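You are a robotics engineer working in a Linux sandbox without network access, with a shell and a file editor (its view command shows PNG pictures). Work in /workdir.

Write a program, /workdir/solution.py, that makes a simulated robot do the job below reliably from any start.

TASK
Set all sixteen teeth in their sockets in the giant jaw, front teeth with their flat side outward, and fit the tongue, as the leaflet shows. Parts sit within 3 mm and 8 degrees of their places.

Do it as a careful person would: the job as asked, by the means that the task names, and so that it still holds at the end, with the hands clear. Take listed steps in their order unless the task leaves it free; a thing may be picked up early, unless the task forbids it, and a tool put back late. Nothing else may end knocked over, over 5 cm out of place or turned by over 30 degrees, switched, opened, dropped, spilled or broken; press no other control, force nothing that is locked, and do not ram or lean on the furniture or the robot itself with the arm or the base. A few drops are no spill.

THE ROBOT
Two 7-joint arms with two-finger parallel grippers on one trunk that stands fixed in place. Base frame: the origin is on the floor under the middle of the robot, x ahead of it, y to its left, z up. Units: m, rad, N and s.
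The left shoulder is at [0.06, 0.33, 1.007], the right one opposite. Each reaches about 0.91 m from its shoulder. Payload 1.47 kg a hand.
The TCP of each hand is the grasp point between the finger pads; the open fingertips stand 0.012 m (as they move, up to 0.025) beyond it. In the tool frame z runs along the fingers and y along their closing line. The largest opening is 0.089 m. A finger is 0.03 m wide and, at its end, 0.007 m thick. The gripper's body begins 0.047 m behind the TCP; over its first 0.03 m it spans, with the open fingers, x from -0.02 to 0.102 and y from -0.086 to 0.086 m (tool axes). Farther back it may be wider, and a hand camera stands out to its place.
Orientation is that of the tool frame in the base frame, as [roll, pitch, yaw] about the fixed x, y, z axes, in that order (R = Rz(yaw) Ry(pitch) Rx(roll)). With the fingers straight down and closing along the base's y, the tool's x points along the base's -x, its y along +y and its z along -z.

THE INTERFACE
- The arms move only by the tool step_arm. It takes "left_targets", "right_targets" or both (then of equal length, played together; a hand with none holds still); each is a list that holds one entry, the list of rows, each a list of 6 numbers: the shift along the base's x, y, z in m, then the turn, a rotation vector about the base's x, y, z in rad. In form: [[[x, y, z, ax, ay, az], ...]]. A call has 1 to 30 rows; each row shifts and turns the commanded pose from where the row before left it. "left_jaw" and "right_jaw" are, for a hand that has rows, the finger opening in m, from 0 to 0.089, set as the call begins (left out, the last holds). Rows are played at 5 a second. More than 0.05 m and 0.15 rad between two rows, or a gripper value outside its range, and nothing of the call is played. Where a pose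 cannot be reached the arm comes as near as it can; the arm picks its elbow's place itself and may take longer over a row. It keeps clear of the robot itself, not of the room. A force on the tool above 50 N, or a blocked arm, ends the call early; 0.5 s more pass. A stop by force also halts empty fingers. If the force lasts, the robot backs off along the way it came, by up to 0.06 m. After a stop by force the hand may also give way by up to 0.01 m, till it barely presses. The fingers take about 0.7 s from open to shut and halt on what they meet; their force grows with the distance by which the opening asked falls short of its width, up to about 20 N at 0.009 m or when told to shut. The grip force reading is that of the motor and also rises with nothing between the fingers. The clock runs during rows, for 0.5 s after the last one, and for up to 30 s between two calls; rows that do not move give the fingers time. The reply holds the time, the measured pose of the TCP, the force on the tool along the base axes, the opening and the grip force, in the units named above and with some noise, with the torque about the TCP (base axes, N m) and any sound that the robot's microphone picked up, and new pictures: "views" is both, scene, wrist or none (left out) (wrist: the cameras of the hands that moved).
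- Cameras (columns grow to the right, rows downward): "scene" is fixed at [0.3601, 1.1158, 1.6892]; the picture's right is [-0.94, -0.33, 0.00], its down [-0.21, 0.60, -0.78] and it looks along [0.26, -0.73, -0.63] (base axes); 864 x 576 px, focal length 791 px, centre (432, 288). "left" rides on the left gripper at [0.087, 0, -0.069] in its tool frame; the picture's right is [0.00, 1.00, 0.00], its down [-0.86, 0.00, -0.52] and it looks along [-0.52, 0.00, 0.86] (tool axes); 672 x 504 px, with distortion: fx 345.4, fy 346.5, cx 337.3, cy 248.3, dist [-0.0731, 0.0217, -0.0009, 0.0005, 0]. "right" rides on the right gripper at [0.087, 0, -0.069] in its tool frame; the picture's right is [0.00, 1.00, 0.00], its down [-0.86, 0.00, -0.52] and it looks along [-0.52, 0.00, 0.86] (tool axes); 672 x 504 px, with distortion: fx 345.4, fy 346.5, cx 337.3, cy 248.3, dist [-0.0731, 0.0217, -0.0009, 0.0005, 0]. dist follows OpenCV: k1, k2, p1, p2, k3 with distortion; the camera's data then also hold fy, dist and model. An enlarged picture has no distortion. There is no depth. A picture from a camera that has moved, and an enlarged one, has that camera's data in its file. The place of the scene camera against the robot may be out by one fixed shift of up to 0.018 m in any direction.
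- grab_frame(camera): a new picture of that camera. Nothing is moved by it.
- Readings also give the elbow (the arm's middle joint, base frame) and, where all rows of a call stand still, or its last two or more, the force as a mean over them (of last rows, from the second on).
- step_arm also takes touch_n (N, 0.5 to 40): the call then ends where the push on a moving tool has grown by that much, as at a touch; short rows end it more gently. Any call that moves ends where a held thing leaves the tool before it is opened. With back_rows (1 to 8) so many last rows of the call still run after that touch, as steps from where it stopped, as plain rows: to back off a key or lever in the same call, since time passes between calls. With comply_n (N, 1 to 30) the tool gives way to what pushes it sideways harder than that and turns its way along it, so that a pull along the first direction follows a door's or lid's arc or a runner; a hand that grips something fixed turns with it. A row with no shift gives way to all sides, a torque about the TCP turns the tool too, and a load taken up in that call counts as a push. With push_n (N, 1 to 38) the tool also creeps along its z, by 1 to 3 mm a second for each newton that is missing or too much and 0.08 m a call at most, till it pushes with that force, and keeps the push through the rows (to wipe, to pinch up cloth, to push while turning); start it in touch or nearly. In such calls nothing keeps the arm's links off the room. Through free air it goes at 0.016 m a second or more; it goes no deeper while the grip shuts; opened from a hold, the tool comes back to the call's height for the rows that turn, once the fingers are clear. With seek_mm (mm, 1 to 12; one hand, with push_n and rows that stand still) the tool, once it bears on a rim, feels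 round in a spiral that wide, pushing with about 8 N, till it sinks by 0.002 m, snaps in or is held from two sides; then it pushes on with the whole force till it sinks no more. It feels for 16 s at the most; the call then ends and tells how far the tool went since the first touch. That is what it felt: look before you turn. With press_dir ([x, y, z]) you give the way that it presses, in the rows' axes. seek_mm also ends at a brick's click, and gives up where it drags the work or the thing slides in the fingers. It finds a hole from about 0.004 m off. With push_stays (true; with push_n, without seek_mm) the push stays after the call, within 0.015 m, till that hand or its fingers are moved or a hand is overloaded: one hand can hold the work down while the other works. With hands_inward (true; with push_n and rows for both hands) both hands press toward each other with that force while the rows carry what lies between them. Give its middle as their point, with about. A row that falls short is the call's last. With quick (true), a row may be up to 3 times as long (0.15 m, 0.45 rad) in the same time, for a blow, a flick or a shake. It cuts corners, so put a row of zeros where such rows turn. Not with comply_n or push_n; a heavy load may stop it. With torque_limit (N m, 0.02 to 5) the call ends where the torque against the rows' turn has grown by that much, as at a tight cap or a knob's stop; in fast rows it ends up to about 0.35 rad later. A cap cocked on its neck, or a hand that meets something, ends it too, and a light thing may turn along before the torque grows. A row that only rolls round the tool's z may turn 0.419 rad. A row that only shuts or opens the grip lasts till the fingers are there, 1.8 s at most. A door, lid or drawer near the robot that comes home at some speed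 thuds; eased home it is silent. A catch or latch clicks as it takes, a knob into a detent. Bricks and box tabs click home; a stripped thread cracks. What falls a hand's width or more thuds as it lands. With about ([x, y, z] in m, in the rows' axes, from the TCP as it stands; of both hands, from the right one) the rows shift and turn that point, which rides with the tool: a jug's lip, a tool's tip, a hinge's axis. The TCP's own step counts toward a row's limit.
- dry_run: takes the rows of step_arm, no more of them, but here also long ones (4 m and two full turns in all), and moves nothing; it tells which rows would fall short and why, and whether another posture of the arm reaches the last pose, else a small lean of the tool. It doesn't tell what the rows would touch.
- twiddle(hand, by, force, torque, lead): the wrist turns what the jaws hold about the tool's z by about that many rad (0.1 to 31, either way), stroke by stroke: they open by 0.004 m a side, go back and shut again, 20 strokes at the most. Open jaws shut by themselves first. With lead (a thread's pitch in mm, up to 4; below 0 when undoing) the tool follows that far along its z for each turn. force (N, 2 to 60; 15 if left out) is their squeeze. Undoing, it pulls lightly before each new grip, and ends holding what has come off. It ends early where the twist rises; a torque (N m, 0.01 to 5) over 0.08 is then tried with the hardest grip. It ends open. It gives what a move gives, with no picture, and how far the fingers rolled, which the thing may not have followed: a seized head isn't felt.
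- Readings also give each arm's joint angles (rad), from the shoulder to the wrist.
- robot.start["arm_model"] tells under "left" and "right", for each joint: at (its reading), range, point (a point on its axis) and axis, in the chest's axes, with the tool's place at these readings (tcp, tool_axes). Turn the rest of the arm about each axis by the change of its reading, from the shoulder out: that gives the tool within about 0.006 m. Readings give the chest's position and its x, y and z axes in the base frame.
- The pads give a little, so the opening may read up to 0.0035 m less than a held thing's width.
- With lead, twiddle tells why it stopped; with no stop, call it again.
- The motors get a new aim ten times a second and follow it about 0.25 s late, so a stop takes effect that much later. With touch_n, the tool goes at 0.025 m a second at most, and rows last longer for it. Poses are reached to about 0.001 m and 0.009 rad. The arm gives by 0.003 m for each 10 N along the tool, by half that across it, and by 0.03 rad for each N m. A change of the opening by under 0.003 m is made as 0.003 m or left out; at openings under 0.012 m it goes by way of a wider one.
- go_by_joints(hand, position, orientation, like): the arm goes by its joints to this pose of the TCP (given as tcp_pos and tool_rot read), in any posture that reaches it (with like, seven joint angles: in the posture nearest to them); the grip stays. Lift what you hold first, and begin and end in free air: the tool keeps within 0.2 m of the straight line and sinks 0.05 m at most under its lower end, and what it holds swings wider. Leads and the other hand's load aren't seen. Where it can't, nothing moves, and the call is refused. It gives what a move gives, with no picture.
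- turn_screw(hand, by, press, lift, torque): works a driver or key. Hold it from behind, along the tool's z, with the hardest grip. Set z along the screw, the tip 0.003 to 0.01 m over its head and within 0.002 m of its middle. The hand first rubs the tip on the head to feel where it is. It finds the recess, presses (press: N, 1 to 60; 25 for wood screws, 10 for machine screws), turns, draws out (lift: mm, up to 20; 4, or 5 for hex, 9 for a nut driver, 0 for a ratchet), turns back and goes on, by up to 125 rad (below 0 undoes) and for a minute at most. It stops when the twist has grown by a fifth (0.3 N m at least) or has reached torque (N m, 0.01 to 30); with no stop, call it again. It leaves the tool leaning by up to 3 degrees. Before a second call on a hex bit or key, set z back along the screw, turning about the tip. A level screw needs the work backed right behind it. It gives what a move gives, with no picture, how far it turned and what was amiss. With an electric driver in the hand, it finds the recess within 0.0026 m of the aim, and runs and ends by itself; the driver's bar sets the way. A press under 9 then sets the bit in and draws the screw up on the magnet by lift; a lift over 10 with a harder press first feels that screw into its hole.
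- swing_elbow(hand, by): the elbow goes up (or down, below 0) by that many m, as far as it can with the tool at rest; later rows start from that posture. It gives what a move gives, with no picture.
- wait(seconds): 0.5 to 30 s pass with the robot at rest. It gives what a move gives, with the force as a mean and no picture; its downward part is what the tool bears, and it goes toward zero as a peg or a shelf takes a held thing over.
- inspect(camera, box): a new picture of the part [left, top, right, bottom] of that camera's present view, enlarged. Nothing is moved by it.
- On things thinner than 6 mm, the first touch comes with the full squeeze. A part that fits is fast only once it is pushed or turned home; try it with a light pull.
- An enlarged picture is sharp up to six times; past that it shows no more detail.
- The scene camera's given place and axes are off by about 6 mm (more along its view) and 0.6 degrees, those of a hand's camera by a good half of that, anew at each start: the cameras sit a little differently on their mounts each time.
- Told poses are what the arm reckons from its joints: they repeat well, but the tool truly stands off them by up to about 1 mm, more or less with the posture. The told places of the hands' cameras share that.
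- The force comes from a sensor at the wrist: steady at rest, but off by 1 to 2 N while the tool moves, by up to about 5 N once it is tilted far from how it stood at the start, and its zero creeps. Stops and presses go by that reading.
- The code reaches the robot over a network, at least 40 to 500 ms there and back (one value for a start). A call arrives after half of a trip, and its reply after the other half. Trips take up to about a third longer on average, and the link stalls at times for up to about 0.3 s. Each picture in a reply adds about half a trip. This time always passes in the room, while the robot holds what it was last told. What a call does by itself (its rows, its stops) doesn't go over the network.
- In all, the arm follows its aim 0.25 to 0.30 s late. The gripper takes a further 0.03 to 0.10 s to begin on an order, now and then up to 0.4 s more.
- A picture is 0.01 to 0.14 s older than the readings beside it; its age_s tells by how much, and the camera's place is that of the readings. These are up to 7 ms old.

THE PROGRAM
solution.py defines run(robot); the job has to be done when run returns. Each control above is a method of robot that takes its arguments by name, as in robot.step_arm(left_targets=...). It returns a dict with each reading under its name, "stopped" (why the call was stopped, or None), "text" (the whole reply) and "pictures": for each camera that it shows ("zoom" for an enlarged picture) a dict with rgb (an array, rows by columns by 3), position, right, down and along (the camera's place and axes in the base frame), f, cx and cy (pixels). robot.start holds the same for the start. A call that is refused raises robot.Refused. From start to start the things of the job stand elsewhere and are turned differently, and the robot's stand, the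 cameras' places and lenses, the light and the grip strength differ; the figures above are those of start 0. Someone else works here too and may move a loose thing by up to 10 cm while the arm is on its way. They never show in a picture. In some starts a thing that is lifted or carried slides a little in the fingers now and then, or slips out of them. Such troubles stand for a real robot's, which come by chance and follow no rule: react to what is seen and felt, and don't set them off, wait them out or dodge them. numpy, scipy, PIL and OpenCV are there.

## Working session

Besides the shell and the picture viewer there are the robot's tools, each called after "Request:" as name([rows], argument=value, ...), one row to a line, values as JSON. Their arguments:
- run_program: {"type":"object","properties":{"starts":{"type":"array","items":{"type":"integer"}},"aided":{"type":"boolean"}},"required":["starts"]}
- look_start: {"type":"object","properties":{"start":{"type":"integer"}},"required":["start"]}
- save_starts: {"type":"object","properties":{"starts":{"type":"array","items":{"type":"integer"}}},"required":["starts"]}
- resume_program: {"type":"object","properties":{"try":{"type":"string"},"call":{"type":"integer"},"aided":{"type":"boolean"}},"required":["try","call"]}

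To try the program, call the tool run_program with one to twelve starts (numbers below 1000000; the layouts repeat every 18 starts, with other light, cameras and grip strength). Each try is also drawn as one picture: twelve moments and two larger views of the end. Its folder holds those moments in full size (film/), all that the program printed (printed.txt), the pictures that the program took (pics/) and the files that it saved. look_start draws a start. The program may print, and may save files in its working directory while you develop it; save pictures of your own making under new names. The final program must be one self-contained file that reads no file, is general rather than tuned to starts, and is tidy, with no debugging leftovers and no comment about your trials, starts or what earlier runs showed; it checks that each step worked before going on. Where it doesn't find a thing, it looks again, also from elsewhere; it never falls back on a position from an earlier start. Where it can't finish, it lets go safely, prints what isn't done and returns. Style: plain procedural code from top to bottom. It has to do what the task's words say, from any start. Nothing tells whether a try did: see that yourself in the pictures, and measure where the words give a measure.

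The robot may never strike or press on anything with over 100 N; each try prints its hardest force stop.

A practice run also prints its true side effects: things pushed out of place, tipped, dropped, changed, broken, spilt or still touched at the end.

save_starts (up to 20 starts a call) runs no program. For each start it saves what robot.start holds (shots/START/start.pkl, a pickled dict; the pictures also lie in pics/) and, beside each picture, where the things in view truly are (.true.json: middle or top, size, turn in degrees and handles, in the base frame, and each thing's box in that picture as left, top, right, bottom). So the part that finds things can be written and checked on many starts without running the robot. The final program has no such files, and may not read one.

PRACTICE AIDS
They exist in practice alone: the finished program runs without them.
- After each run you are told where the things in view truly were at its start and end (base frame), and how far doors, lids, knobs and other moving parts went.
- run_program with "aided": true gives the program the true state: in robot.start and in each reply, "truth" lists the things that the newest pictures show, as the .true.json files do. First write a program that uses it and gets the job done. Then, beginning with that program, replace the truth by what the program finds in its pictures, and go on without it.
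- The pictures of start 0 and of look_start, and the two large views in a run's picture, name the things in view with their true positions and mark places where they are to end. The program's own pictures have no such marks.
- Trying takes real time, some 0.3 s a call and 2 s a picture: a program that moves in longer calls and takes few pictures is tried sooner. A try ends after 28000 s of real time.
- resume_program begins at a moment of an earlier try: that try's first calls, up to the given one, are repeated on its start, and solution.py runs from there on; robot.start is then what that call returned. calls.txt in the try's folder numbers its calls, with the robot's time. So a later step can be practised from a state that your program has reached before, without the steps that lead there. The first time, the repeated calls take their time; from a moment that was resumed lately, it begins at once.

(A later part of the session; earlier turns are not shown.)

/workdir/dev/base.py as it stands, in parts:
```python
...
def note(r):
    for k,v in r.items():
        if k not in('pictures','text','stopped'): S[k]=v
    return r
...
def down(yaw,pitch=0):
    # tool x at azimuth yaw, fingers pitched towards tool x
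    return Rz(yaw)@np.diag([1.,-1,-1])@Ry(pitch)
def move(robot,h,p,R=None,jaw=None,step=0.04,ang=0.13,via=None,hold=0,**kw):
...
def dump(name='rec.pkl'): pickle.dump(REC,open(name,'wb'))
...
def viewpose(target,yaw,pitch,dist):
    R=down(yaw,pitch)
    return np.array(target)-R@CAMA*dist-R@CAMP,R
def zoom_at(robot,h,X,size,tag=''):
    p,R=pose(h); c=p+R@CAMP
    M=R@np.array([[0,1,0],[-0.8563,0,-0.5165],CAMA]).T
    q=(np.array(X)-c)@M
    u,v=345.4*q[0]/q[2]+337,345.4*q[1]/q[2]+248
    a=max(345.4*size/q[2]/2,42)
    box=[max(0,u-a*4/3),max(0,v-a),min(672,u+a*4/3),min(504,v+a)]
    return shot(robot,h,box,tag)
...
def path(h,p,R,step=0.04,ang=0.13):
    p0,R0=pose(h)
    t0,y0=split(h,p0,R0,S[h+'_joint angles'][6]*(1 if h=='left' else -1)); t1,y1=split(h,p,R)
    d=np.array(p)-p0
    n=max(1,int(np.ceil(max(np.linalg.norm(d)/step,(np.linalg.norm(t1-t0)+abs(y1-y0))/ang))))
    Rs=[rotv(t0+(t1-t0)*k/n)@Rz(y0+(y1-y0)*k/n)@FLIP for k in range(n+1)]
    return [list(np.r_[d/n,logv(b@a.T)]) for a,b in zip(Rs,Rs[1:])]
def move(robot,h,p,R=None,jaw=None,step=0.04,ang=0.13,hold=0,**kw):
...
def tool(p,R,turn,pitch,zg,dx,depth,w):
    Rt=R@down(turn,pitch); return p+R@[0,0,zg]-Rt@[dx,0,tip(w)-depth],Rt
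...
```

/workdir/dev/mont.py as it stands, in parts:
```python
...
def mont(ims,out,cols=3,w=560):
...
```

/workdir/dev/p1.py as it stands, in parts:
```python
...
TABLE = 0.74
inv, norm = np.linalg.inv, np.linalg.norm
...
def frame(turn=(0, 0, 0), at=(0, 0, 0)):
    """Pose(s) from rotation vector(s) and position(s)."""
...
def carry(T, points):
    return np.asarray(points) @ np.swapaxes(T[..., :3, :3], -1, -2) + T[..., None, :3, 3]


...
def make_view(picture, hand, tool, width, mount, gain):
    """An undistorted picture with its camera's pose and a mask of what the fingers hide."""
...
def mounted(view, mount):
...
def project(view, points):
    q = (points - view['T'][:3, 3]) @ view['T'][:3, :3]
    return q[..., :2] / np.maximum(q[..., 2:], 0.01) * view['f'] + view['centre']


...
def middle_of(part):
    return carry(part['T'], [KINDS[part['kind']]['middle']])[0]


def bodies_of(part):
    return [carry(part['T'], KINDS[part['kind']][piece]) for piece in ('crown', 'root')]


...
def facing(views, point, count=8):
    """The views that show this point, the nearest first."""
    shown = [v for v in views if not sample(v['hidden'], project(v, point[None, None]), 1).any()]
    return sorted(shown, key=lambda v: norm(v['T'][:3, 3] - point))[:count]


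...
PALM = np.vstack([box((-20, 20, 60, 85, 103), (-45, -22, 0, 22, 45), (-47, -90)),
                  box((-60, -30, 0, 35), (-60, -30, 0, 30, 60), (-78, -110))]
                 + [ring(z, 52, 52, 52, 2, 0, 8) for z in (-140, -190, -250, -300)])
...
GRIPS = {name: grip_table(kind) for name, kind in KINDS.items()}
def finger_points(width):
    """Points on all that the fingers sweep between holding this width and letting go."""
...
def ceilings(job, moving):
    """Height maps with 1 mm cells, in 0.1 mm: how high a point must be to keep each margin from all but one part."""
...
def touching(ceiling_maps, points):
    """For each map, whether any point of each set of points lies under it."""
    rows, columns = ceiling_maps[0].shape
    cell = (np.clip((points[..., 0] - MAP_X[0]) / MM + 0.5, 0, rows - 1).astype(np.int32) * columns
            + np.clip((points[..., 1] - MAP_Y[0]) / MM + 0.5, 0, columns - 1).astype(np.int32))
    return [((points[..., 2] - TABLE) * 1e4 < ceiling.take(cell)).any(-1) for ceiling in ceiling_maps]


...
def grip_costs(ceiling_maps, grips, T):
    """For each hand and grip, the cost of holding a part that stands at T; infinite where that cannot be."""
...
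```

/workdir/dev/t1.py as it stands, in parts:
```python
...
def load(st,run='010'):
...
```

```bash
cd /workdir; wc -l dev/p1.py; cat dev/t1.py dev/t2.py dev/t3.py dev/base.py dev/mont.py
```

```text
860 dev/p1.py
import sys; sys.path.insert(0,'/workdir/dev')
from p1 import *
import pickle,time
from mont import mont
np.set_printoptions(suppress=True,linewidth=170,precision=2)
def load(st,run='010'):
    out={}
    for r in pickle.load(open(f'/workdir/runs/{run}_start{st}/rec.pkl','rb')):
        h=r['cam']
        if h=='scene': continue
        T=frame(Rotation.from_euler('xyz',r['state'][h+'_tool_rot']).as_rotvec(),r['state'][h+'_tcp_pos'])
        out.setdefault(r['tag'],[]).append(make_view(r['pic'],h,T,r['state'][h+'_gripper_width'],np.eye(4),np.ones(3,np.float32)))
    for h in SHOULDER:
        g=white_balance([v for v in out['sweep'] if v['hand']==h])
        for v in sum(out.values(),[]):
            if v['hand']==h: v['gain']=g
    return out
STS=[0,1,3,4,5,7,9,10,13,14,15,17]
if __name__=='__main__':
  C=pickle.load(open('dev/cal10.pkl','rb')); W={}; ims=[]
  for st in STS:
    V=load(st); t=[time.time()]
    J=find_jaw(V['sweep'],{}); t.append(time.time())
    J,M,a=calibrate(V['jaw'],J,{}); t.append(time.time())
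    for v in V['sweep']: mounted(v,M[v['hand']])
    TR=find_trays(V['sweep']); t.append(time.time())
    H,tab=find_clutter(V['sweep'],J,TR); t.append(time.time())
    x=C[st]
    print(st,len(TR),end='; ') if 1 else print(st,'%.2f'%a,(J[:3,3]-x[12:15]+[0,0,.044])*1e3,'%.2f'%((turn_of(J)[2]-x[15])/DEG),np.r_[M['left'][:3,3]-x[:3],M['right'][:3,3]-x[6:9]]*1e3,len(TR),np.diff(t))
    W[st]=(J,M,TR,H,tab)
    im=cv2.applyColorMap(np.clip(H/0.2*255,0,255).astype(np.uint8),cv2.COLORMAP_JET); im[~tab]//=3
    for s in fixed_solids(J,TR): paint(im,(s[:,1::-1]-[MAP_Y[0],MAP_X[0]])/CELL,(255,255,255))
    ims.append(im[::-1,::-1])
  pickle.dump(W,open('dev/W.pkl','wb')); mont(ims,'v/a.png',4,440)
from t1 import *
W=pickle.load(open('dev/W.pkl','rb')); TRUE=pickle.load(open('dev/truth.pkl','rb'))
def desc(p):
    T=p['T']; return f"{p['kind'][:3]} {middle_of(p)*1e3-[0,0,740]} tilt {np.arccos(T[2,2])/DEG:.0f} yaw {np.arctan2(T[1,1],T[0,1])/DEG:.0f} sc {p['score']:.2f}/{p['shows']:.2f}"
OUT={}
for st in [int(a) for a in sys.argv[1:]] or STS:
    V=load(st)['sweep']; J,M,TR,H,tab=W[st]
    for v in V: mounted(v,M[v['hand']])
    t0=time.time(); S=surface_map(fixed_solids(J,TR),H); P=find_parts(V,S,tab,[]); OUT[st]=P
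    used=set(); errs=[]; msgs=[]
    for t in TRUE[st]:
        if not t['name'].endswith('tooth'): continue
        C=[carry(p['T'],[[0,0,KINDS[p['kind']]['crown'][:,2].max()/2]])[0] for p in P]
        k=np.argmin([norm(c-t['centre']) for c in C]); p=P[k]; T=p['T']; d=norm(C[k]-t['centre'])*1e3
        dy=(np.arctan2(T[1,1],T[0,1])/DEG+90-t['yaw']+180)%360-180
        if KINDS[p['kind']]['ends']==2: dy=(dy+90)%180-90
        dt=np.arccos(T[2,2])/DEG-t['tilt']
        if d<15: used.add(k)
        if d>4.5 or p['kind'][:3]!=t['name'][:3] or abs(dt)>6 or (t['tilt']==0 and abs(dy)>17): msgs.append(f"  BAD {t['name'][:3]} {t['centre']} {t['yaw']} {t['tilt']} d={d:.1f} -> {desc(p)}")
        else: errs.append((d,abs(dt),abs(dy)*(t['tilt']==0),p['score']))
    errs=np.array(errs)
    print(st,len(P),'%.1fs'%(time.time()-t0),'mean',errs.mean(0)[:4],'max',errs.max(0)[:3],'minscore %.2f'%errs[:,3].min())
    for m in msgs: print(m)
    ex=[p for k,p in enumerate(P) if k not in used]
    print('   extra',[(p['kind'][:3],float(round(p['score'],2)),int(np.arccos(p['T'][2,2])/DEG)) for p in ex if p['score']>0.48])
pickle.dump(OUT,open('dev/P.pkl','wb'))
from t1 import *
from types import SimpleNamespace
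import collections
W=pickle.load(open('dev/W.pkl','rb')); PP=pickle.load(open('dev/P.pkl','rb'))
def gdesc(g,k,T):
    tool=T@g['T'][k]; c=carry(inv(g['T'][k]),[np.array(KINDS[name]['pinches'][g['pinch'][k]][1])*MM])[0]
    return f"lean{(np.pi-tilt_of(tool))/DEG:.0f}"
for st in [int(a) for a in sys.argv[1:]] or STS:
    V=load(st)['sweep']; J,M,TR,H,tab=W[st]
    for v in V: mounted(v,M[v['hand']])
    job=SimpleNamespace(jaw=J,trays=TR,clutter=H,table=tab,parts=[p for p in PP[st] if p['score']>0.55])
    job.holes=find_holes(V,TR,job.parts)
    out=[]; t0=time.time()
    for name in KINDS:
        for part in sorted([p for p in job.parts if p['kind']==name],key=lambda p:p['T'][2,3]):
            txt=name[0]
            for step in range(4):
                C=ceilings(job,part); g=GRIPS[name]; start=grip_costs(C,g,part['T'])+g['cost']
                stops,tot=costs_to_go(job,part,C,g,start,np.inf)
                if not tot.size or not np.isfinite(tot.min()): txt+=f" FAIL{middle_of(part)*1e3} t{tilt_of(part['T'])/DEG:.0f} {start.min():.1f}"; break
                s,h,k=np.unravel_index(tot.argmin(),tot.shape); s=stops[s]
                T=seat_of(job,s); l0,l1=[(np.pi-tilt_of(X@g['T'][k]))/DEG for X in (part['T'],T)]
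                txt+=f"{'LR'[h]}{tot.min():.0f}"+(f"(p{g['pinch'][k]} {l0:.0f}>{l1:.0f} {s['on']} +{s['lift']*1e3:.0f})" if tot.min()>5 or s['lift']>0.005 else '')
                part['T']=T
                if s['on']=='jaw': part['socket']=s['socket']; break
            out.append(txt)
    print(st,'%.0fs'%(time.time()-t0),''.join(h['kind'][0]+"'"*(h['T'][0,1]>0) for h in job.holes),' '.join(out))
import numpy as np, pickle, time, os, cv2
from scipy.spatial.transform import Rotation as Rot
def rotv(v): return cv2.Rodrigues(np.asarray(v,float))[0]
def logv(R): return Rot.from_matrix(R).as_rotvec()
def Rz(a): return rotv([0,0,a])
def Ry(a): return rotv([0,a,0])
def Rx(a): return rotv([a,0,0])
D=np.pi/180
S={}
REC=[]
def note(r):
    for k,v in r.items():
        if k not in('pictures','text','stopped'): S[k]=v
    return r
def pose(h): return np.array(S[h+'_tcp_pos']), Rot.from_euler('xyz',S[h+'_tool_rot']).as_matrix()
def down(yaw,pitch=0):
    # tool x at azimuth yaw, fingers pitched towards tool x
    return Rz(yaw)@np.diag([1.,-1,-1])@Ry(pitch)
def move(robot,h,p,R=None,jaw=None,step=0.04,ang=0.13,via=None,hold=0,**kw):
    p0,R0=pose(h)
    if R is None: R=R0
    d=np.array(p)-p0; w=logv(R@R0.T)
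    n=max(1,int(np.ceil(max(np.linalg.norm(d)/step,np.linalg.norm(w)/ang))))
    rows=[list(np.r_[d,w]/n)]*n+[[0.]*6]*hold
    while rows:
        a={h+'_targets':[rows[:30]]}
        if jaw is not None: a[h+'_jaw']=jaw
        r=note(robot.step_arm(**a,**kw)); rows=rows[30:]
        if r['stopped']: print('STOP',r['stopped']); break
    p1,R1=pose(h)
    print(h,'t',S['time'],'err mm',np.round((p1-p)*1e3,1),'deg',np.round(logv(R1@R.T)/D,2),'q',np.round(S[h+'_joint angles'],2),'w',S[h+'_gripper_width'],'F',S[h+'_wrist_force'])
    return r
CAMP=np.array([0.087,0,-0.069]); CAMA=np.array([-0.5165,0,0.8563])
def shot(robot,cam,box=None,tag=''):
    if box is None: r=robot.grab_frame(camera=cam); P=r['pictures'][cam]
    else: r=robot.inspect(camera=cam,box=[int(round(b)) for b in box]); P=r['pictures']['zoom']
    REC.append(dict(cam=cam,tag=tag,pic=P,box=box,state=dict(S),reply={k:v for k,v in r.items() if k!='pictures'}))
    return P
def dump(name='rec.pkl'): pickle.dump(REC,open(name,'wb'))
def look(robot,h,target,yaw,pitch,dist,jaw=None):
    R=down(yaw,pitch)
    a=R@np.array([-np.sin(21*D),0,np.cos(21*D)]) if False else R@CAMA
    p=np.array(target)-a*dist-R@CAMP
    return move(robot,h,p,R,jaw=jaw,hold=2)
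def can(robot,h,p,R):
    p0,R0=pose(h)
    r=robot.dry_run(**{h+'_targets':[[list(np.r_[np.array(p)-p0,logv(R@R0.T)])]]})
    ok='fall short' not in r['text']
    if not ok: print('   no:',r['text'][:200])
    return ok
def viewpose(target,yaw,pitch,dist):
    R=down(yaw,pitch)
    return np.array(target)-R@CAMA*dist-R@CAMP,R
def zoom_at(robot,h,X,size,tag=''):
    p,R=pose(h); c=p+R@CAMP
    M=R@np.array([[0,1,0],[-0.8563,0,-0.5165],CAMA]).T
    q=(np.array(X)-c)@M
    u,v=345.4*q[0]/q[2]+337,345.4*q[1]/q[2]+248
    a=max(345.4*size/q[2]/2,42)
    box=[max(0,u-a*4/3),max(0,v-a),min(672,u+a*4/3),min(504,v+a)]
    return shot(robot,h,box,tag)
FLIP=np.diag([1.,-1,-1])
SH={'left':np.array([0.06,0.33,1.007]),'right':np.array([0.06,-0.33,1.007])}
def wrap(a): return (a+np.pi)%(2*np.pi)-np.pi
def split(h,p,R,near=0.):
    z=R[:,2]; ax=np.cross([0,0,-1.],z); s=np.linalg.norm(ax)
    t=ax/max(s,1e-9)*np.arctan2(s,-z[2])
    x=rotv(t).T@R[:,0]; az=np.arctan2(p[1]-SH[h][1],p[0]-SH[h][0])
    return t, az+near+wrap(np.arctan2(x[1],x[0])-az-near)
def path(h,p,R,step=0.04,ang=0.13):
    p0,R0=pose(h)
    t0,y0=split(h,p0,R0,S[h+'_joint angles'][6]*(1 if h=='left' else -1)); t1,y1=split(h,p,R)
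    d=np.array(p)-p0
    n=max(1,int(np.ceil(max(np.linalg.norm(d)/step,(np.linalg.norm(t1-t0)+abs(y1-y0))/ang))))
    Rs=[rotv(t0+(t1-t0)*k/n)@Rz(y0+(y1-y0)*k/n)@FLIP for k in range(n+1)]
    return [list(np.r_[d/n,logv(b@a.T)]) for a,b in zip(Rs,Rs[1:])]
def move(robot,h,p,R=None,jaw=None,step=0.04,ang=0.13,hold=0,**kw):
    if R is None: R=pose(h)[1]
    rows=path(h,p,R,step,ang)+[[0.]*6]*hold
    while rows:
        a={h+'_targets':[rows[:30]]}
        if jaw is not None: a[h+'_jaw']=jaw
        r=note(robot.step_arm(**a,**kw)); rows=rows[30:]
        if r['stopped']: print('STOP',r['stopped']); break
    p1,R1=pose(h)
    print(h[0],'t',S['time'],'err',np.round((p1-p)*1e3,1),np.round(logv(R1@R.T)/D,1),'q',np.round(S[h+'_joint angles'],1),'w',S[h+'_gripper_width'],S[h+'_grasp_force'],'F',S[h+'_wrist_force'])
    return r
def can(robot,h,p,R):
    r=robot.dry_run(**{h+'_targets':[path(h,p,R,0.1,0.3)]})
    ok='fall short' not in r['text']
    if not ok: print('   no:',r['text'][:200])
    return ok
def tip(w): return 0.012+np.sqrt(0.055**2-(w/2-0.009)**2)-0.04204
def tool(p,R,turn,pitch,zg,dx,depth,w):
    Rt=R@down(turn,pitch); return p+R@[0,0,zg]-Rt@[dx,0,tip(w)-depth],Rt
def move2(robot,T,hold=2):
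    rows={h:path(h,*T[h]) for h in T}; n=max(map(len,rows.values()))+hold
    rows={h:r+[[0.]*6]*(n-len(r)) for h,r in rows.items()}
    for k in range(0,n,30):
        r=note(robot.step_arm(**{h+'_targets':[rows[h][k:k+30]] for h in T}))
        if r['stopped']: print('STOP',r['stopped'])
    for h in T:
        e=np.linalg.norm(pose(h)[0]-T[h][0])
        if e>0.004: print('short',h,np.round(T[h][0],3),round(e,3))
def campose(h,c,pitch=31*D,turn=0):
    R=down(np.arctan2(c[1]-SH[h][1],c[0]-SH[h][0])+turn,pitch); return np.array(c)-R@CAMP,R
def stretch(h,p,R):
    z=R[...,2]; s=SH[h]-(p-0.247*z); sz=(s*z).sum(-1)
    return np.hypot(sz,np.sqrt(np.maximum((s*s).sum(-1)-sz**2,0))-0.076)
def aim(h,X,dist,turn,tilt):
    az=np.arctan2(X[1]-SH[h][1],X[0]-SH[h][0])
    for t in np.arange(tilt,70*D,3*D):
        R=Rz(az)@Ry(-t)@Rz(turn)@FLIP; p=np.array(X)-R@CAMA*dist-R@CAMP
        if stretch(h,p,R)<0.63: return p,R
import sys,cv2,numpy as np
def mont(ims,out,cols=3,w=560):
    g=[]
    for im in ims:
        if isinstance(im,str): im=cv2.imread(im)
        g.append(cv2.resize(im,(w,int(round(im.shape[0]*w/im.shape[1]))),interpolation=cv2.INTER_AREA if im.shape[1]>w else cv2.INTER_CUBIC))
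    H=max(i.shape[0] for i in g)
    g=[np.pad(i,((0,H-i.shape[0]),(0,0),(0,0))) for i in g]
    while len(g)%cols: g.append(np.zeros_like(g[0]))
    cv2.imwrite(out,np.vstack([np.hstack(g[i:i+cols]) for i in range(0,len(g),cols)]))
if __name__=='__main__':
    mont(sys.argv[4:],sys.argv[1],int(sys.argv[2]),int(sys.argv[3]))
```

```bash
cd /workdir; sed -n 470,626p dev/p1.py
```

```text
def all_turns():
    """Orientations about 15 degrees apart, the upright ones among them."""
    angles = [(round_about, tilt, spin - round_about)
              for tilt in np.linspace(0, np.pi, 13)
              for round_about in np.linspace(0, 2 * np.pi, max(1, round(24 * np.sin(tilt))), endpoint=False)
              for spin in np.arange(24) * 15 * DEG]
    return Rotation.from_euler('ZYZ', angles).as_matrix().astype(np.float32)


def extent_table(kind):
    """How far the crown reaches from its middle, by latitude and longitude in steps of 3 degrees."""
    tilt, turn = grid(np.arange(61), np.arange(-60, 61)).T * 3 * DEG
    ways = np.c_[np.sin(tilt) * np.cos(turn), np.sin(tilt) * np.sin(turn), np.cos(tilt)]
    return (ways @ (kind['crown'] - kind['middle']).T).max(1).reshape(61, 121).astype(np.float32)


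TURNS = all_turns()
EXTENTS = {name: extent_table(kind) for name, kind in KINDS.items()}


def middle_of(part):
    return carry(part['T'], [KINDS[part['kind']]['middle']])[0]


def bodies_of(part):
    return [carry(part['T'], KINDS[part['kind']][piece]) for piece in ('crown', 'root')]


def patches(view, colour, size):
    """Rates each pixel: 255 on a patch of the colour no larger than a part, 128 on larger ones, 1 elsewhere."""
    seen = classes(view)
    mask = cv2.morphologyEx((seen == colour).astype(np.uint8), cv2.MORPH_OPEN, np.ones((3, 3), np.uint8))
    rating = 1 + 127 * mask
    for contour in cv2.findContours(mask, cv2.RETR_EXTERNAL, cv2.CHAIN_APPROX_SIMPLE)[0]:
        if max(cv2.minAreaRect(contour)[1]) < size * view['f'] / max(view['T'][2, 3] - TABLE - 0.05, 0.1):
            paint(rating, contour[:, 0], 255)
    return np.where(seen == UNSEEN, np.uint8(0), rating)


def blob_middles(views, colour, surface, table, size):
    """Points above the fixed things that lie on such a patch from nearly every side, the surest first."""
    levels = np.arange(0.005, 0.075, CELL)
    share = np.zeros((len(levels),) + surface.shape, np.float32)
    ratings = [patches(v, colour, size) for v in views]
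    for k, z in enumerate(levels):
        rated = np.array([on_plane(v, r, TABLE + z, 0) for v, r in zip(views, ratings)])
        share[k] = (rated.sum(0) / 255 / np.maximum((rated > 0).sum(0), 3)) ** 3 * (z > surface + 0.003) * table
    share = ndimage.gaussian_filter(share, size / 16 / CELL, mode='constant')
    peaks = np.argwhere((share == ndimage.maximum_filter(share, (7, 5, 5))) & (share > 0.13))
    peaks = peaks[np.argsort(-share[tuple(peaks.T)])]
    return np.c_[MAP_X[peaks[:, 1]], MAP_Y[peaks[:, 2]], TABLE + levels[peaks[:, 0]]]


def blob_edges(view, middle, colour, feature, radius):
    """Edges of the patch of colour round a point, without any model of its shape."""
    angle = np.arange(32) * np.pi / 16
    ways = np.c_[np.cos(angle), np.sin(angle)] @ view['T'][:3, :2].T
    spokes = middle + ways[:, None] * np.linspace(0, radius, 60)[:, None]
    seen = sample(classes(view), project(view, spokes), UNSEEN)
    begin = (seen == colour).argmax(1)
    end = ((seen != colour) & (np.arange(60) > begin[:, None])).argmax(1)
    clear = (begin < 35) & (end > begin + 3) & (seen[np.arange(32), end] != UNSEEN)
    return edges(view, spokes[clear, end[clear]], feature, 1.5 * MM, 20) if clear.sum() >= 10 else np.zeros((0, 8))


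def guesses(name, found, middle, count):
    """The poses, well apart, in which this kind of crown best touches the planes found; with their misfits."""
    found = found[found[:, 7] > 0][::max(1, len(found) // 90)]
    normal = found[:, 3:6].astype(np.float32)
    reach = (((found[:, :3] - middle) * normal).sum(1) + found[:, 6]).astype(np.float32)
    x, y, z = np.moveaxis(normal @ TURNS, -1, 0)
    index = np.stack([np.arctan2(y, x) / (3 * DEG) + 60, np.arccos(np.clip(z, -1, 1)) / (3 * DEG)], -1)
    gap = reach - sample(EXTENTS[name], index, 0, cv2.INTER_LINEAR)
    weight, pairs = np.ones_like(gap), (normal[:, :, None] * normal[:, None]).reshape(-1, 9)
    for scale in (3, 1.5, 1.5):
        shift = np.linalg.solve((weight @ pairs).reshape(-1, 3, 3) + 0.01 * np.eye(3),
                                ((weight * gap) @ normal)[..., None])[..., 0]
        weight = 1 / (1 + ((gap - shift @ normal.T) / (scale * MM)) ** 2)
    misfit, chosen = 1 - weight.mean(1), []
    symmetric = [np.eye(3), np.diag([-1., -1, 1])][:KINDS[name]['ends']]
    for _ in range(count):
        k = misfit.argmin()
        T = frame(at=middle + shift[k] - TURNS[k] @ KINDS[name]['middle'])
        T[:3, :3] = Rotation.from_matrix(TURNS[k]).as_matrix()
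        chosen.append((misfit[k], name, T))
        for twin in symmetric:
            misfit[(TURNS * (TURNS[k] @ twin)).sum((1, 2)) > 1 + 2 * np.cos(45 * DEG)] = 2
    return chosen


def tilt_of(T):
    return np.arccos(np.clip(T[..., 2, 2], -1, 1))


def part_shapes(name, with_root):
    kind = KINDS[name]
    return [(kind['crown'], kind['feature'], 32)] + [(kind['root'], likeness, 16)] * with_root


def refine(views, name, T, spread=(20, 20, 20, 10, 10, 10), reaches=(3, 2, 1.5, 1), with_root=False):
    """Fits one kind of part from a first guess. The score tells how well crown and root show there."""
    kind = KINDS[name]
    T, _ = fit(views, T, part_shapes(name, with_root), reaches, spread, kind['middle'])
    crown, root = (outlines(views, T, [shape], 1.5 * MM) for shape in part_shapes(name, True))
    root = root[carry(inv(T), root[:, :3])[:, 2] < 0.8 * kind['root'][:, 2].max()]
    return dict(kind=name, T=T, socket=None, shows=agreement(crown), score=agreement(crown) + 0.2 * agreement(root, MM))


def tilted(part, tilt):
    """The part's pose, tipped about the middle of its crown to this tilt."""
    T, middle = part['T'], middle_of(part)
    axis = np.cross([0, 0, 1], T[:3, 2])
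    return frame(axis / (norm(axis) + 1e-9) * (tilt - tilt_of(T)), middle) @ frame(at=-middle) @ T


def awkwardness(part, surface):
    """How unlikely it is that a part rests like this: sunk into the table, afloat, or at an odd tilt."""
    points, tilt = np.vstack(bodies_of(part)), tilt_of(part['T']) / DEG
    sunk = TABLE - points[:, 2].min()
    afloat = (points[:, 2] - TABLE - on_map(surface, points)).min()
    odd = min(tilt, abs(tilt - 80) + 3, 180 - tilt + (6 if part['kind'] == 'molar' else 15))
    return 0.02 * np.clip(max(sunk, afloat) / MM - 2.5, 0, 10) + 0.005 * min(odd, 18)


def identify(views, middle, names, surface, also=()):
    """The part of one of these kinds that shows best near the point, or None."""
    colour, radius = (RED, 0.06) if names == ['tongue'] else (PALE, 0.028)
    found = np.vstack([np.zeros((0, 8))] + [blob_edges(v, middle, colour, KINDS[names[0]]['feature'], radius)
                                            for v in views])
    starts = sum((guesses(name, found, middle, 5) for name in names), []) if found[:, 7].sum() >= 15 else []
    starts = [g[1:] for g in sorted(starts, key=lambda g: g[0])[:7]] + [(p['kind'], p['T']) for p in also]
    fits = sorted((refine(views, name, T) for name, T in starts), key=lambda p: -p['score'])
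    for part in fits[:3]:
        if tilt_of(part['T']) < 20 * DEG:
            fits.append(refine(views, part['kind'], tilted(part, 0), (.1, .1, 20, 10, 10, 10)))
        elif abs(tilt_of(part['T']) - 85 * DEG) < 45 * DEG and colour == PALE:
            fits.append(refine(views, part['kind'], tilted(part, 80 * DEG), (4, 4, 20, 10, 10, 10), with_root=True))
    for part in fits:
        part['score'] -= awkwardness(part, surface)
    return max(fits, key=lambda p: p['score'], default=None)


def facing(views, point, count=8):
    """The views that show this point, the nearest first."""
    shown = [v for v in views if not sample(v['hidden'], project(v, point[None, None]), 1).any()]
    return sorted(shown, key=lambda v: norm(v['T'][:3, 3] - point))[:count]


def without(views, parts):
    """The same views with these parts masked out."""
    masked = [dict(v, hidden=v['hidden'].copy()) for v in views]
    for v in masked:
        for part in parts:
            paint(v['hidden'], project(v, bodies_of(part)[0]))
    return masked
```

```bash
cd /workdir; sed -i "s/\"'\"\*(h\['T'\]\[0,1\]>0)/\"'\"*int(h['T'][0,1]>0)/" dev/t3.py; OMP_NUM_THREADS=1 python dev/t3.py 2>&1 | tail -30; cat solution.py | head -60
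```

```text
0 8s cimpmmpimpimpimc iR2 iL1 iL1 iL4 cL0 cR8(p1 53>53 jaw +0) pL0 pL1 pL1 pR4 mL1 mL1 mL2 mR7(p2 15>15 5 +0)L2 mR7(p2 15>15 5 +0)L2 m FAIL[885.68 498.63 752.4 ] t177 inf t FAIL[779.64 384.56 775.41] t2 inf
1 7s cimpmmcimpimpimc iL1 iL1 iL1 iL3 cL1 cL2 pL0 pL0 pL1 p FAIL[713.46  96.97 753.  ] t79 inf mL3 mL1 mL1 mL1 mL1 mR7(p0 15>15 5 +0)L2 t FAIL[779.39 485.95 774.53] t0 inf
3 5s cimpmmpimpimpimc iR9(p2 14>15 5 +0)L1 iR9(p1 8>7 5 +0)L2 iL1 iL1 cL1 cL3 pL3 pL0 pL1 pL1 mL4 mR9(p2 8>7 5 +0)L4 mL1 mL1 mL2 mL3 t FAIL[788.18 498.36 773.55] t0 inf
4 9s cimcmmpimpimpimc iL1 iL6(p1 45>45 jaw +4) iL1 i FAIL[591.96 535.26 747.94] t119 inf cL2 cR3 pL0 pL0 pL1 pL3 mL1 mL1 mL1 mL4 mL9(p2 38>38 4 +0)L2 mL2 t FAIL[783.81 431.75 775.13] t0 inf
5 4s cimpmmpimpimpimc iR2 iR2 iL3 iL1 cL0 cR2 pL1 pR2 pL0 pL1 mL1 mL2 mR3 mR4 mL1 mL1 t FAIL[779.41 384.59 775.46] t2 inf
7 10s cimpmmpimpimpimc iL1 iR2 iR2 i FAIL[575.9  391.63 749.44] t85 3.7 cL0 cR1 pL1 pR2 pL1 pR2 mL6(p2 23>23 4 +0)L1 mL1 mL2 mR2 mR3 mR7(p0 0>0 5 +0)L3 t FAIL[780.67 335.14 774.78] t2 inf
9 4s cimpmmpimpimpimc iL1 iL2 iR2 iR1 cL1 cR1 pL0 pL1 pR1 pR1 mL1 mL1 mL2 mR2 mR2 mR2 t FAIL[778.7  284.68 773.88] t0 inf
10 12s cimpmmpimcipimc i FAIL[ 577.2  -153.81  747.92] t83 3.5 iR1 iL1 iL1 cL1 cL3 pL0 pL1 pR2 pL1 mL2 mR3 mR4 mL1 mL1 m FAIL[867.53 457.37 755.14] t105 3.1 t FAIL[778.68 386.27 774.68] t3 inf
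13 4s cimcmmpimpimpimc iR2 iL1 iL1 iL3 cL0 cL4 pR10(p1 20>60 jaw +11) pR3 pL0 pL1 mL1 mL2 mR5 mL1 mR5 mL2 t FAIL[778.85 385.16 773.6 ] t1 inf
14 4s cimpmmpimpimpimc iR3 iL1 iL2 iR2 cL1 cR0 pL0 pL1 pR0 pR1 mL1 mL1 mL2 mR1 mR2 mL4 t FAIL[766.8  274.03 776.01] t2 inf
15 4s cimcmmcimpimpimc iR1 iR2 iL1 iL1 cL3 cR1 pR2 pR1 pL1 pL1 mL1 mR2 mR2 mL2 mL2 mR3 t FAIL[785.76 284.33 774.7 ] t3 inf
17 7s cimpmmpimpimpimc iR1 iL1 iL1 iR1 cL1 cR1 pL1 pL1 pR1 pR1 mL1 mL1 mR2 mR2 mR2 m FAIL[835.12 410.16 755.9 ] t78 1.4 t FAIL[779.65 284.24 773.95] t2 inf
import sys; sys.path.insert(0,'/workdir/dev')
from base import *
import io, contextlib
def run(robot):
    note(robot.start)
    REC.append(dict(cam='scene',tag='start',pic=robot.start['pictures']['scene'],box=None,state=dict(S),reply={}))
    J=np.array([t for t in robot.start['truth'] if t['name']=='giant jaw'][0]['centre']); J[2]=0.784
    note(robot.step_arm(left_targets=[[[0,0,0.01,0,0,0]]],right_targets=[[[0,0,0.01,0,0,0]]],left_jaw=0.015,right_jaw=0.015))
    ys=[-0.5,-0.35,-0.2,-0.05,0.1]
    for x,pitch,Y in ((0.60,43*D,ys),(0.82,31*D,ys[::-1])):
        for y in Y:
            T={}
            for h,yy in (('right',y),('left',y+0.55)):
                T[h]=campose(h,[min(x,0.06+np.sqrt(0.83**2-(yy-SH[h][1])**2)),yy,1.07],pitch)
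            move2(robot,T)
            for h in T: shot(robot,h,None,'sweep')
    home={h:campose(h,[0.5,SH[h][1]*1.3,1.12]) for h in SH}
    for h,s in (('left',1),('right',-1)):
        o='right' if h=='left' else 'left'
        for i,(dist,turn,tilt) in enumerate([(0.24,s*80,0),(0.2,0,31),(0.24,-s*80,0),(0.3,0,60)]):
            P=aim(h,J,dist,turn*D,tilt*D)
            if P is None: print('none',h,i); continue
            move2(robot,{h:P,o:home[o]}); zoom_at(robot,h,J,0.22,'jaw')
    move2(robot,home)
    shot(robot,'scene',None,'end')
    dump()
```

View /workdir/start0/pics/000_scene.png

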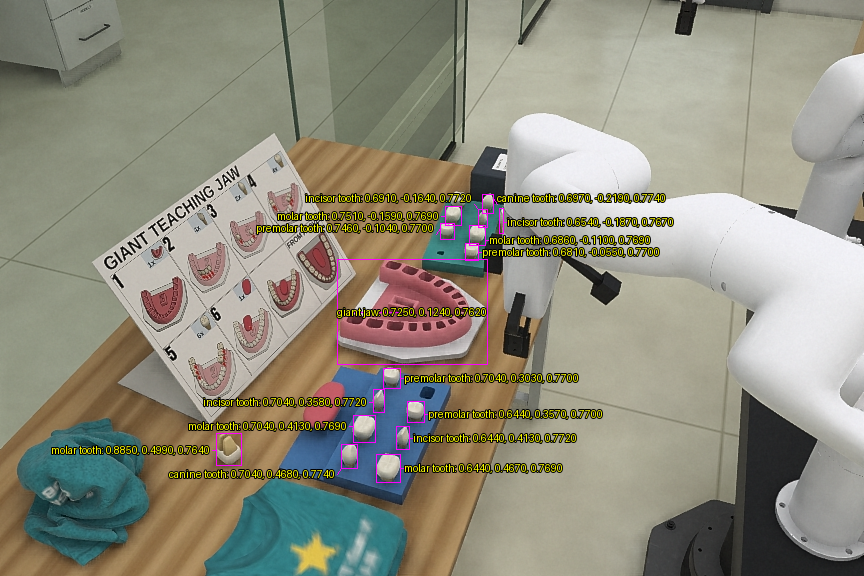

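```bash
cd /workdir; ls runs; ls runs/009*; cat runs/009*/printed.txt | head -40; cat runs/009*/*.py 2>/dev/null | head -60
```

```text
002_start12
003_start12
004_start12
005_start12
006_start12
007_start12
007_start16
007_start9
008_start12
009_start12
010_start0
010_start1
010_start10
010_start13
010_start14
010_start15
010_start17
010_start3
010_start4
010_start5
010_start7
010_start9
calls.txt
film
film.png
pics
printed.txt
rec.pkl
solution.py
0.0474 [-0.008       0.0019      0.01941871]
{'name': 'giant jaw', 'centre': [0.74, 0.13, 0.762], 'size': [0.224, 0.222, 0.044], 'yaw': -90.0, 'tilt': 0, 'foot_top_z': [0.74, 0.784]}
import sys; sys.path.insert(0,'/workdir/dev')
from base import *
import io, contextlib
def run(robot):
    note(robot.start); h='left'
    G=np.array([0.56,0.13,0.90]); TH={}
    with contextlib.redirect_stdout(io.StringIO()):
        move(robot,'right',[0.55,-0.15,1.0],down(-90*D))
        move(robot,'right',*viewpose(G+[0,0,-0.03],-90*D,-59*D,0.24))
        move(robot,h,[0.55,0.35,1.0],down(0))
        move(robot,h,*viewpose([0.97,0.03,0.83],-14*D,55*D,0.3),hold=2); shot(robot,h,[120,60,552,384],'leaflet')
        p0=np.array([0.78,0.385,0.745])+[0,0.0011,-0.0013]
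        for yaw,pitch in [(0,31),(0,55),(50,20),(-50,20)]:
            move(robot,h,*viewpose(p0+[0,0,0.03],yaw*D,pitch*D,0.22),hold=2); zoom_at(robot,h,p0+[0,0,0.03],0.11,'tongue')
        p,R=tool(p0,Rz(90*D),0,0,0.032,0,0.01,0.05)
        move(robot,h,p+[0,0,0.08],R,jaw=0.064)
        move(robot,h,p,R,step=0.02,hold=1)
        move(robot,h,p,R,jaw=0,hold=4); w=S['left_gripper_width']
        zoom_at(robot,h,p0+[0,0,0.03],0.11,'shut')
        move(robot,h,p+[0,0,0.08],R,step=0.02)
        for yaw in (90,45,0):
            pp,RR=tool(G-[0,0,0.05],Rz(yaw*D),0,0,0.032,0,0.01,0.05)
            move(robot,h,pp,RR,hold=2); zoom_at(robot,'right',G-[0,0,0.025],0.09,'side')
        move(robot,h,pp+[0,0,0.06],RR,hold=2); zoom_at(robot,'right',G+[0,0,0.035],0.09,'under')
        move(robot,h,pp+[0,0,0.05],Rx(-50*D)@RR,hold=2); zoom_at(robot,'right',G+[0,0,0.03],0.11,'under')
        ps=np.array([0.7655,0.1311,0.76])
        p,R=tool(ps,Rz(0),0,0,0.032,0,0.01,0.05)
        move(robot,h,p+[0,0,0.09],R)
        move(robot,h,p+[0,0,0.03],R,hold=2); zoom_at(robot,h,ps+[0,0,0.04],0.15,'over')
        move(robot,h,p+[0,0,-0.02],R,step=0.004,touch_n=3); dz=pose(h)[0]-p
        move(robot,h,pose(h)[0],R,jaw=0.062,hold=4)
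        move(robot,h,p+[0,0,0.1],R,step=0.02)
        zoom_at(robot,h,ps+[0,0,0.02],0.15,'done')
        for b in ([0,0,288,288],[0,288,288,576],[400,0,688,160],[200,480,400,576],[280,340,460,540],[300,200,490,350]): shot(robot,'scene',b,'scene')
    for r in REC:
        for t in r['reply'].get('truth',[]):
            if 'tooth' not in t['name']: TH[t['name']]=t
    print(w,dz)
    for t in TH.values(): print({k:v for k,v in t.items() if k!='box'})
    dump()
```

```bash
cd /workdir; cat > dev/t4.py <<'E'
from t1 import *
from types import SimpleNamespace
W=pickle.load(open('dev/W.pkl','rb')); PP=pickle.load(open('dev/P.pkl','rb'))
ims=[]
for st,xy in ((0,(885,499)),(1,(713,97)),(7,(576,392)),(10,(577,-154)),(10,(867,457)),(17,(835,410))):
    V=load(st)['sweep']; J,M,TR,H,tab=W[st]
    for v in V: mounted(v,M[v['hand']])
    job=SimpleNamespace(jaw=J,trays=TR,clutter=H,table=tab,parts=[p for p in PP[st] if p['score']>0.55])
    part=min(job.parts,key=lambda p:norm(middle_of(p)[:2]*1e3-xy)); g=GRIPS[part['kind']]
    C=ceilings(job,part); tool=part['T']@g['T']
    free=grip_costs([c*0-1000 for c in C],g,part['T']); full=grip_costs(C,g,part['T'])
    fing=np.zeros(len(tool),bool)
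    for w in np.unique(g['width']):
        k=g['width']==w; fing[k]=~touching(C[:1],carry(tool[k],finger_points(w)))[0]
    palm=~touching(C[-1:],carry(tool,PALM)-[0,0,.004])[0]
    a=np.isfinite(free).any(0)
    print(st,part['kind'],'z axis',part['T'][:3,2],'x axis',part['T'][:3,0],'low %.1f'%((np.vstack(bodies_of(part))[:,2].min()-TABLE)*1e3),[(int((a&k).sum()),int((a&k&fing).sum()),int((a&k&palm).sum()),int((a&k&fing&palm).sum())) for n in range(4) for k in [g['pinch']==n]])
    v=facing(V,middle_of(part),3)
    for v in v[:2]:
        im=v['rgb'].copy(); c=project(v,middle_of(part)).astype(int)
        im=cv2.resize(np.pad(im,((90,90),(90,90),(0,0)))[c[1]:c[1]+180,c[0]:c[0]+180],None,fx=2,fy=2,interpolation=cv2.INTER_CUBIC)
        for b in bodies_of(part): cv2.polylines(im,[cv2.convexHull(((project(v,b)-c+90.25)*2).astype(np.int32))],True,(0,255,0),1)
        ims.append(im[...,::-1])
mont(ims,'v/a.png',4,360)
E
OMP_NUM_THREADS=1 python dev/t4.py
```

```text
0 molar z axis [-0.02 -0.04 -1.  ] x axis [ 0.93 -0.36 -0.01] low 1.2 [(170, 52, 0, 0), (170, 32, 0, 0), (0, 0, 0, 0), (0, 0, 0, 0)]
1 premolar z axis [-0.97  0.18  0.18] x axis [0.19 0.98 0.01] low -0.6 [(0, 0, 0, 0), (0, 0, 0, 0), (422, 0, 146, 0), (136, 0, 0, 0)]
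7 incisor z axis [-0.85  0.51  0.09] x axis [ 0.51  0.86 -0.08] low 0.2 [(0, 0, 0, 0), (0, 0, 0, 0), (840, 30, 404, 28), (900, 0, 356, 0)]
10 incisor z axis [-0.97  0.21  0.13] x axis [0.22 0.98 0.02] low -1.4 [(0, 0, 0, 0), (0, 0, 0, 0), (815, 26, 420, 23), (1008, 0, 395, 0)]
10 molar z axis [-0.75 -0.61 -0.25] x axis [-0.6   0.79 -0.11] low -0.1 [(0, 0, 0, 0), (0, 0, 0, 0), (334, 94, 41, 17), (0, 0, 0, 0)]
17 molar z axis [0.97 0.14 0.21] x axis [ 0.19  0.1  -0.98] low -1.1 [(194, 31, 20, 16), (190, 31, 16, 13), (0, 0, 0, 0), (0, 0, 0, 0)]
```

View /workdir/v/a.png

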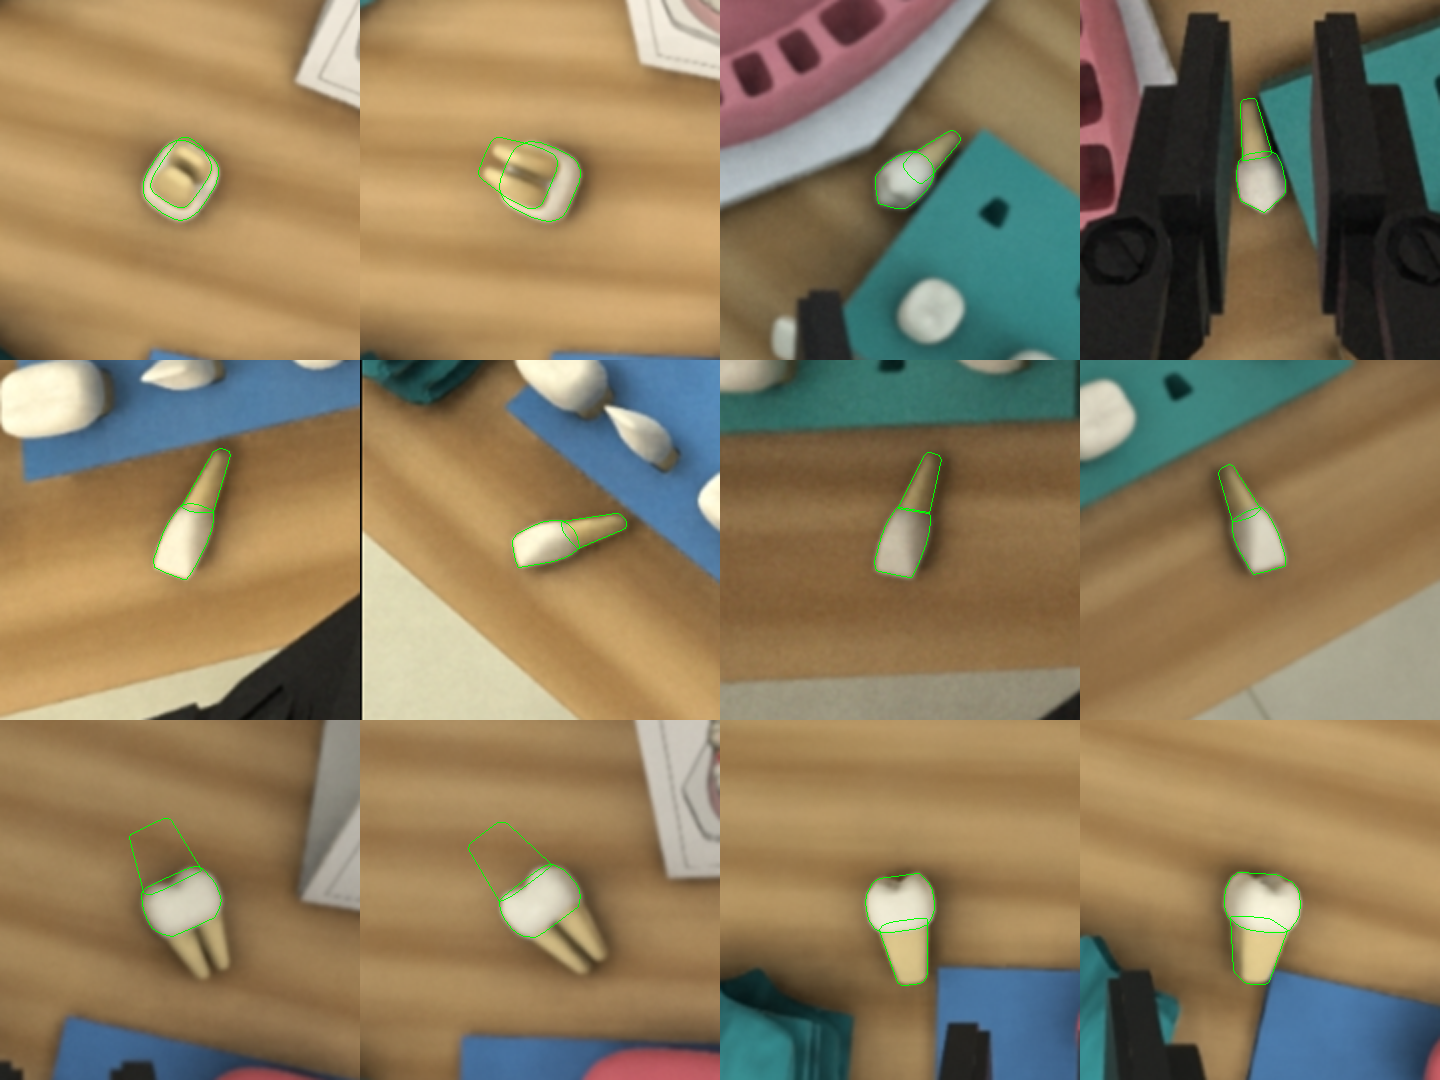

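```bash
cd /workdir; cat > dev/t5.py <<'E'
from t1 import *
import json,glob
ims=[]
for run in ('009_start12','008_start12','010_start0'):
  R=pickle.load(open(f'/workdir/runs/{run}/rec.pkl','rb'))
  print(run,[(i,r['cam'],r['tag']) for i,r in enumerate(R) if r['cam']=='scene' or r['tag'] in('under','side')][:14])
def tool(s,h): return frame(Rotation.from_euler('xyz',s[h+'_tool_rot']).as_rotvec(),s[h+'_tcp_pos'])
R=pickle.load(open(f'/workdir/runs/010_start0/rec.pkl','rb'))
for r in R:
    if r['cam']!='scene': continue
    v=make_view(r['pic'],'left',tool(r['state'],'left'),0.08,np.eye(4),np.ones(3))
    T=tool(r['state'],'left'); c=project(v,carry(T,[[0,0,-.12]])[0]).astype(int)
    im=cv2.resize(np.pad(r['pic']['rgb'],((150,150),(150,150),(0,0)))[c[1]:c[1]+300,c[0]:c[0]+300],None,fx=2.5,fy=2.5,interpolation=cv2.INTER_CUBIC)
    for p in project(v,carry(T,PALM)): cv2.circle(im,tuple(((p-c+150.3)*2.5).astype(int)),2,(255,0,0),-1)
    ims.append(im[...,::-1])
mont(ims,'v/a.png',2,750)
E
OMP_NUM_THREADS=1 python dev/t5.py
```

```text
009_start12 [(6, 'right', 'side'), (7, 'right', 'side'), (8, 'right', 'side'), (9, 'right', 'under'), (10, 'right', 'under'), (13, 'scene', 'scene'), (14, 'scene', 'scene'), (15, 'scene', 'scene'), (16, 'scene', 'scene'), (17, 'scene', 'scene'), (18, 'scene', 'scene')]
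008_start12 []
010_start0 [(0, 'scene', 'start'), (29, 'scene', 'end')]
```

View /workdir/v/a.png

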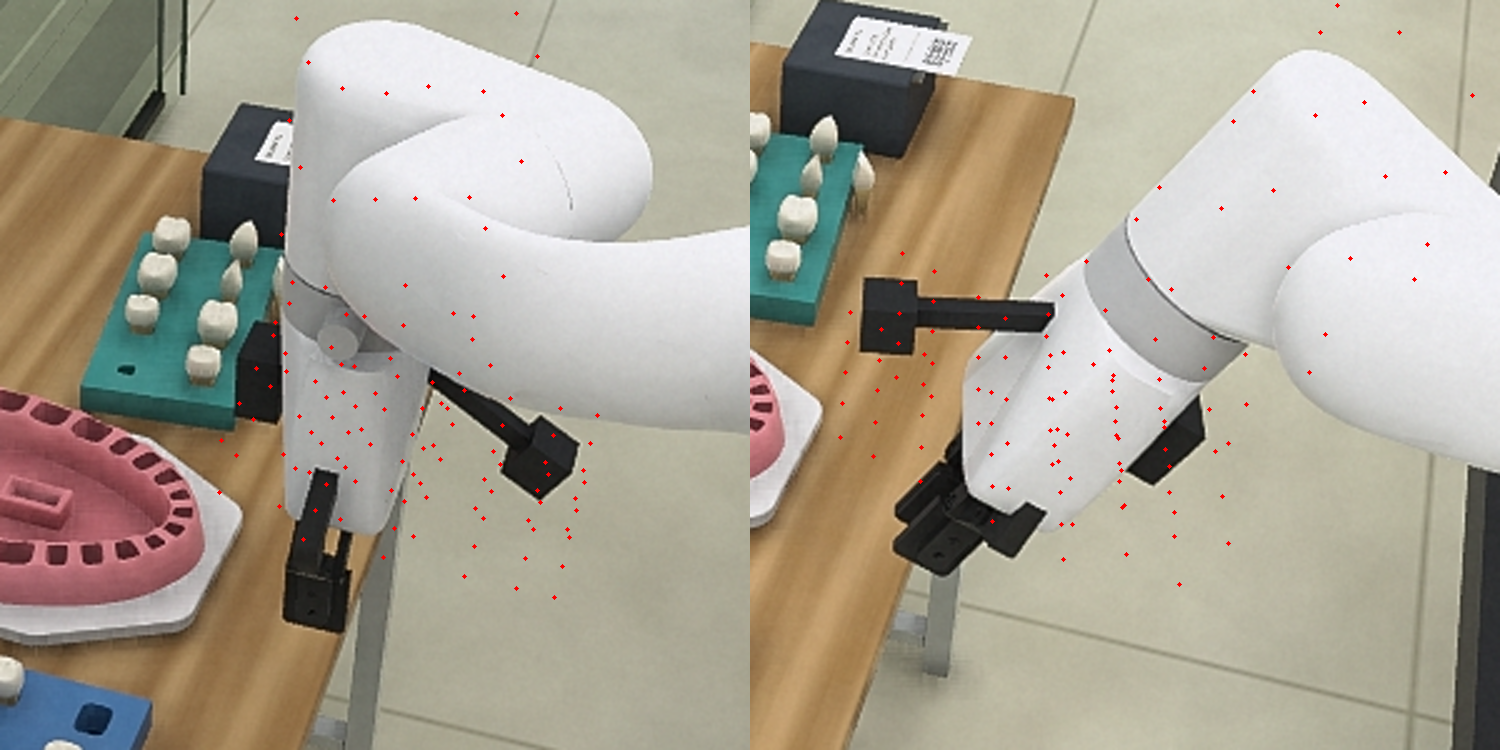

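```bash
cd /workdir; cat > solution.py <<'E'
import sys; sys.path.insert(0,'/workdir/dev')
from base import *
import io, contextlib
def run(robot):
    note(robot.start); h='left'
    G=np.array([0.50,0.25,0.93])
    with contextlib.redirect_stdout(io.StringIO()):
        move(robot,'right',[0.5,-0.2,1.0],down(-90*D))
        move(robot,'right',*viewpose(G+[0,0,0.09],-90*D,-59*D,0.45))
        for yaw,w in ((0,0.03),(90,0.03),(-90,0.05)):
            move(robot,h,G,down(yaw*D),jaw=w,hold=3); zoom_at(robot,'right',G+[0,0,0.1],0.28,'hand')
    dump()
E
```

```text
(no output)
```

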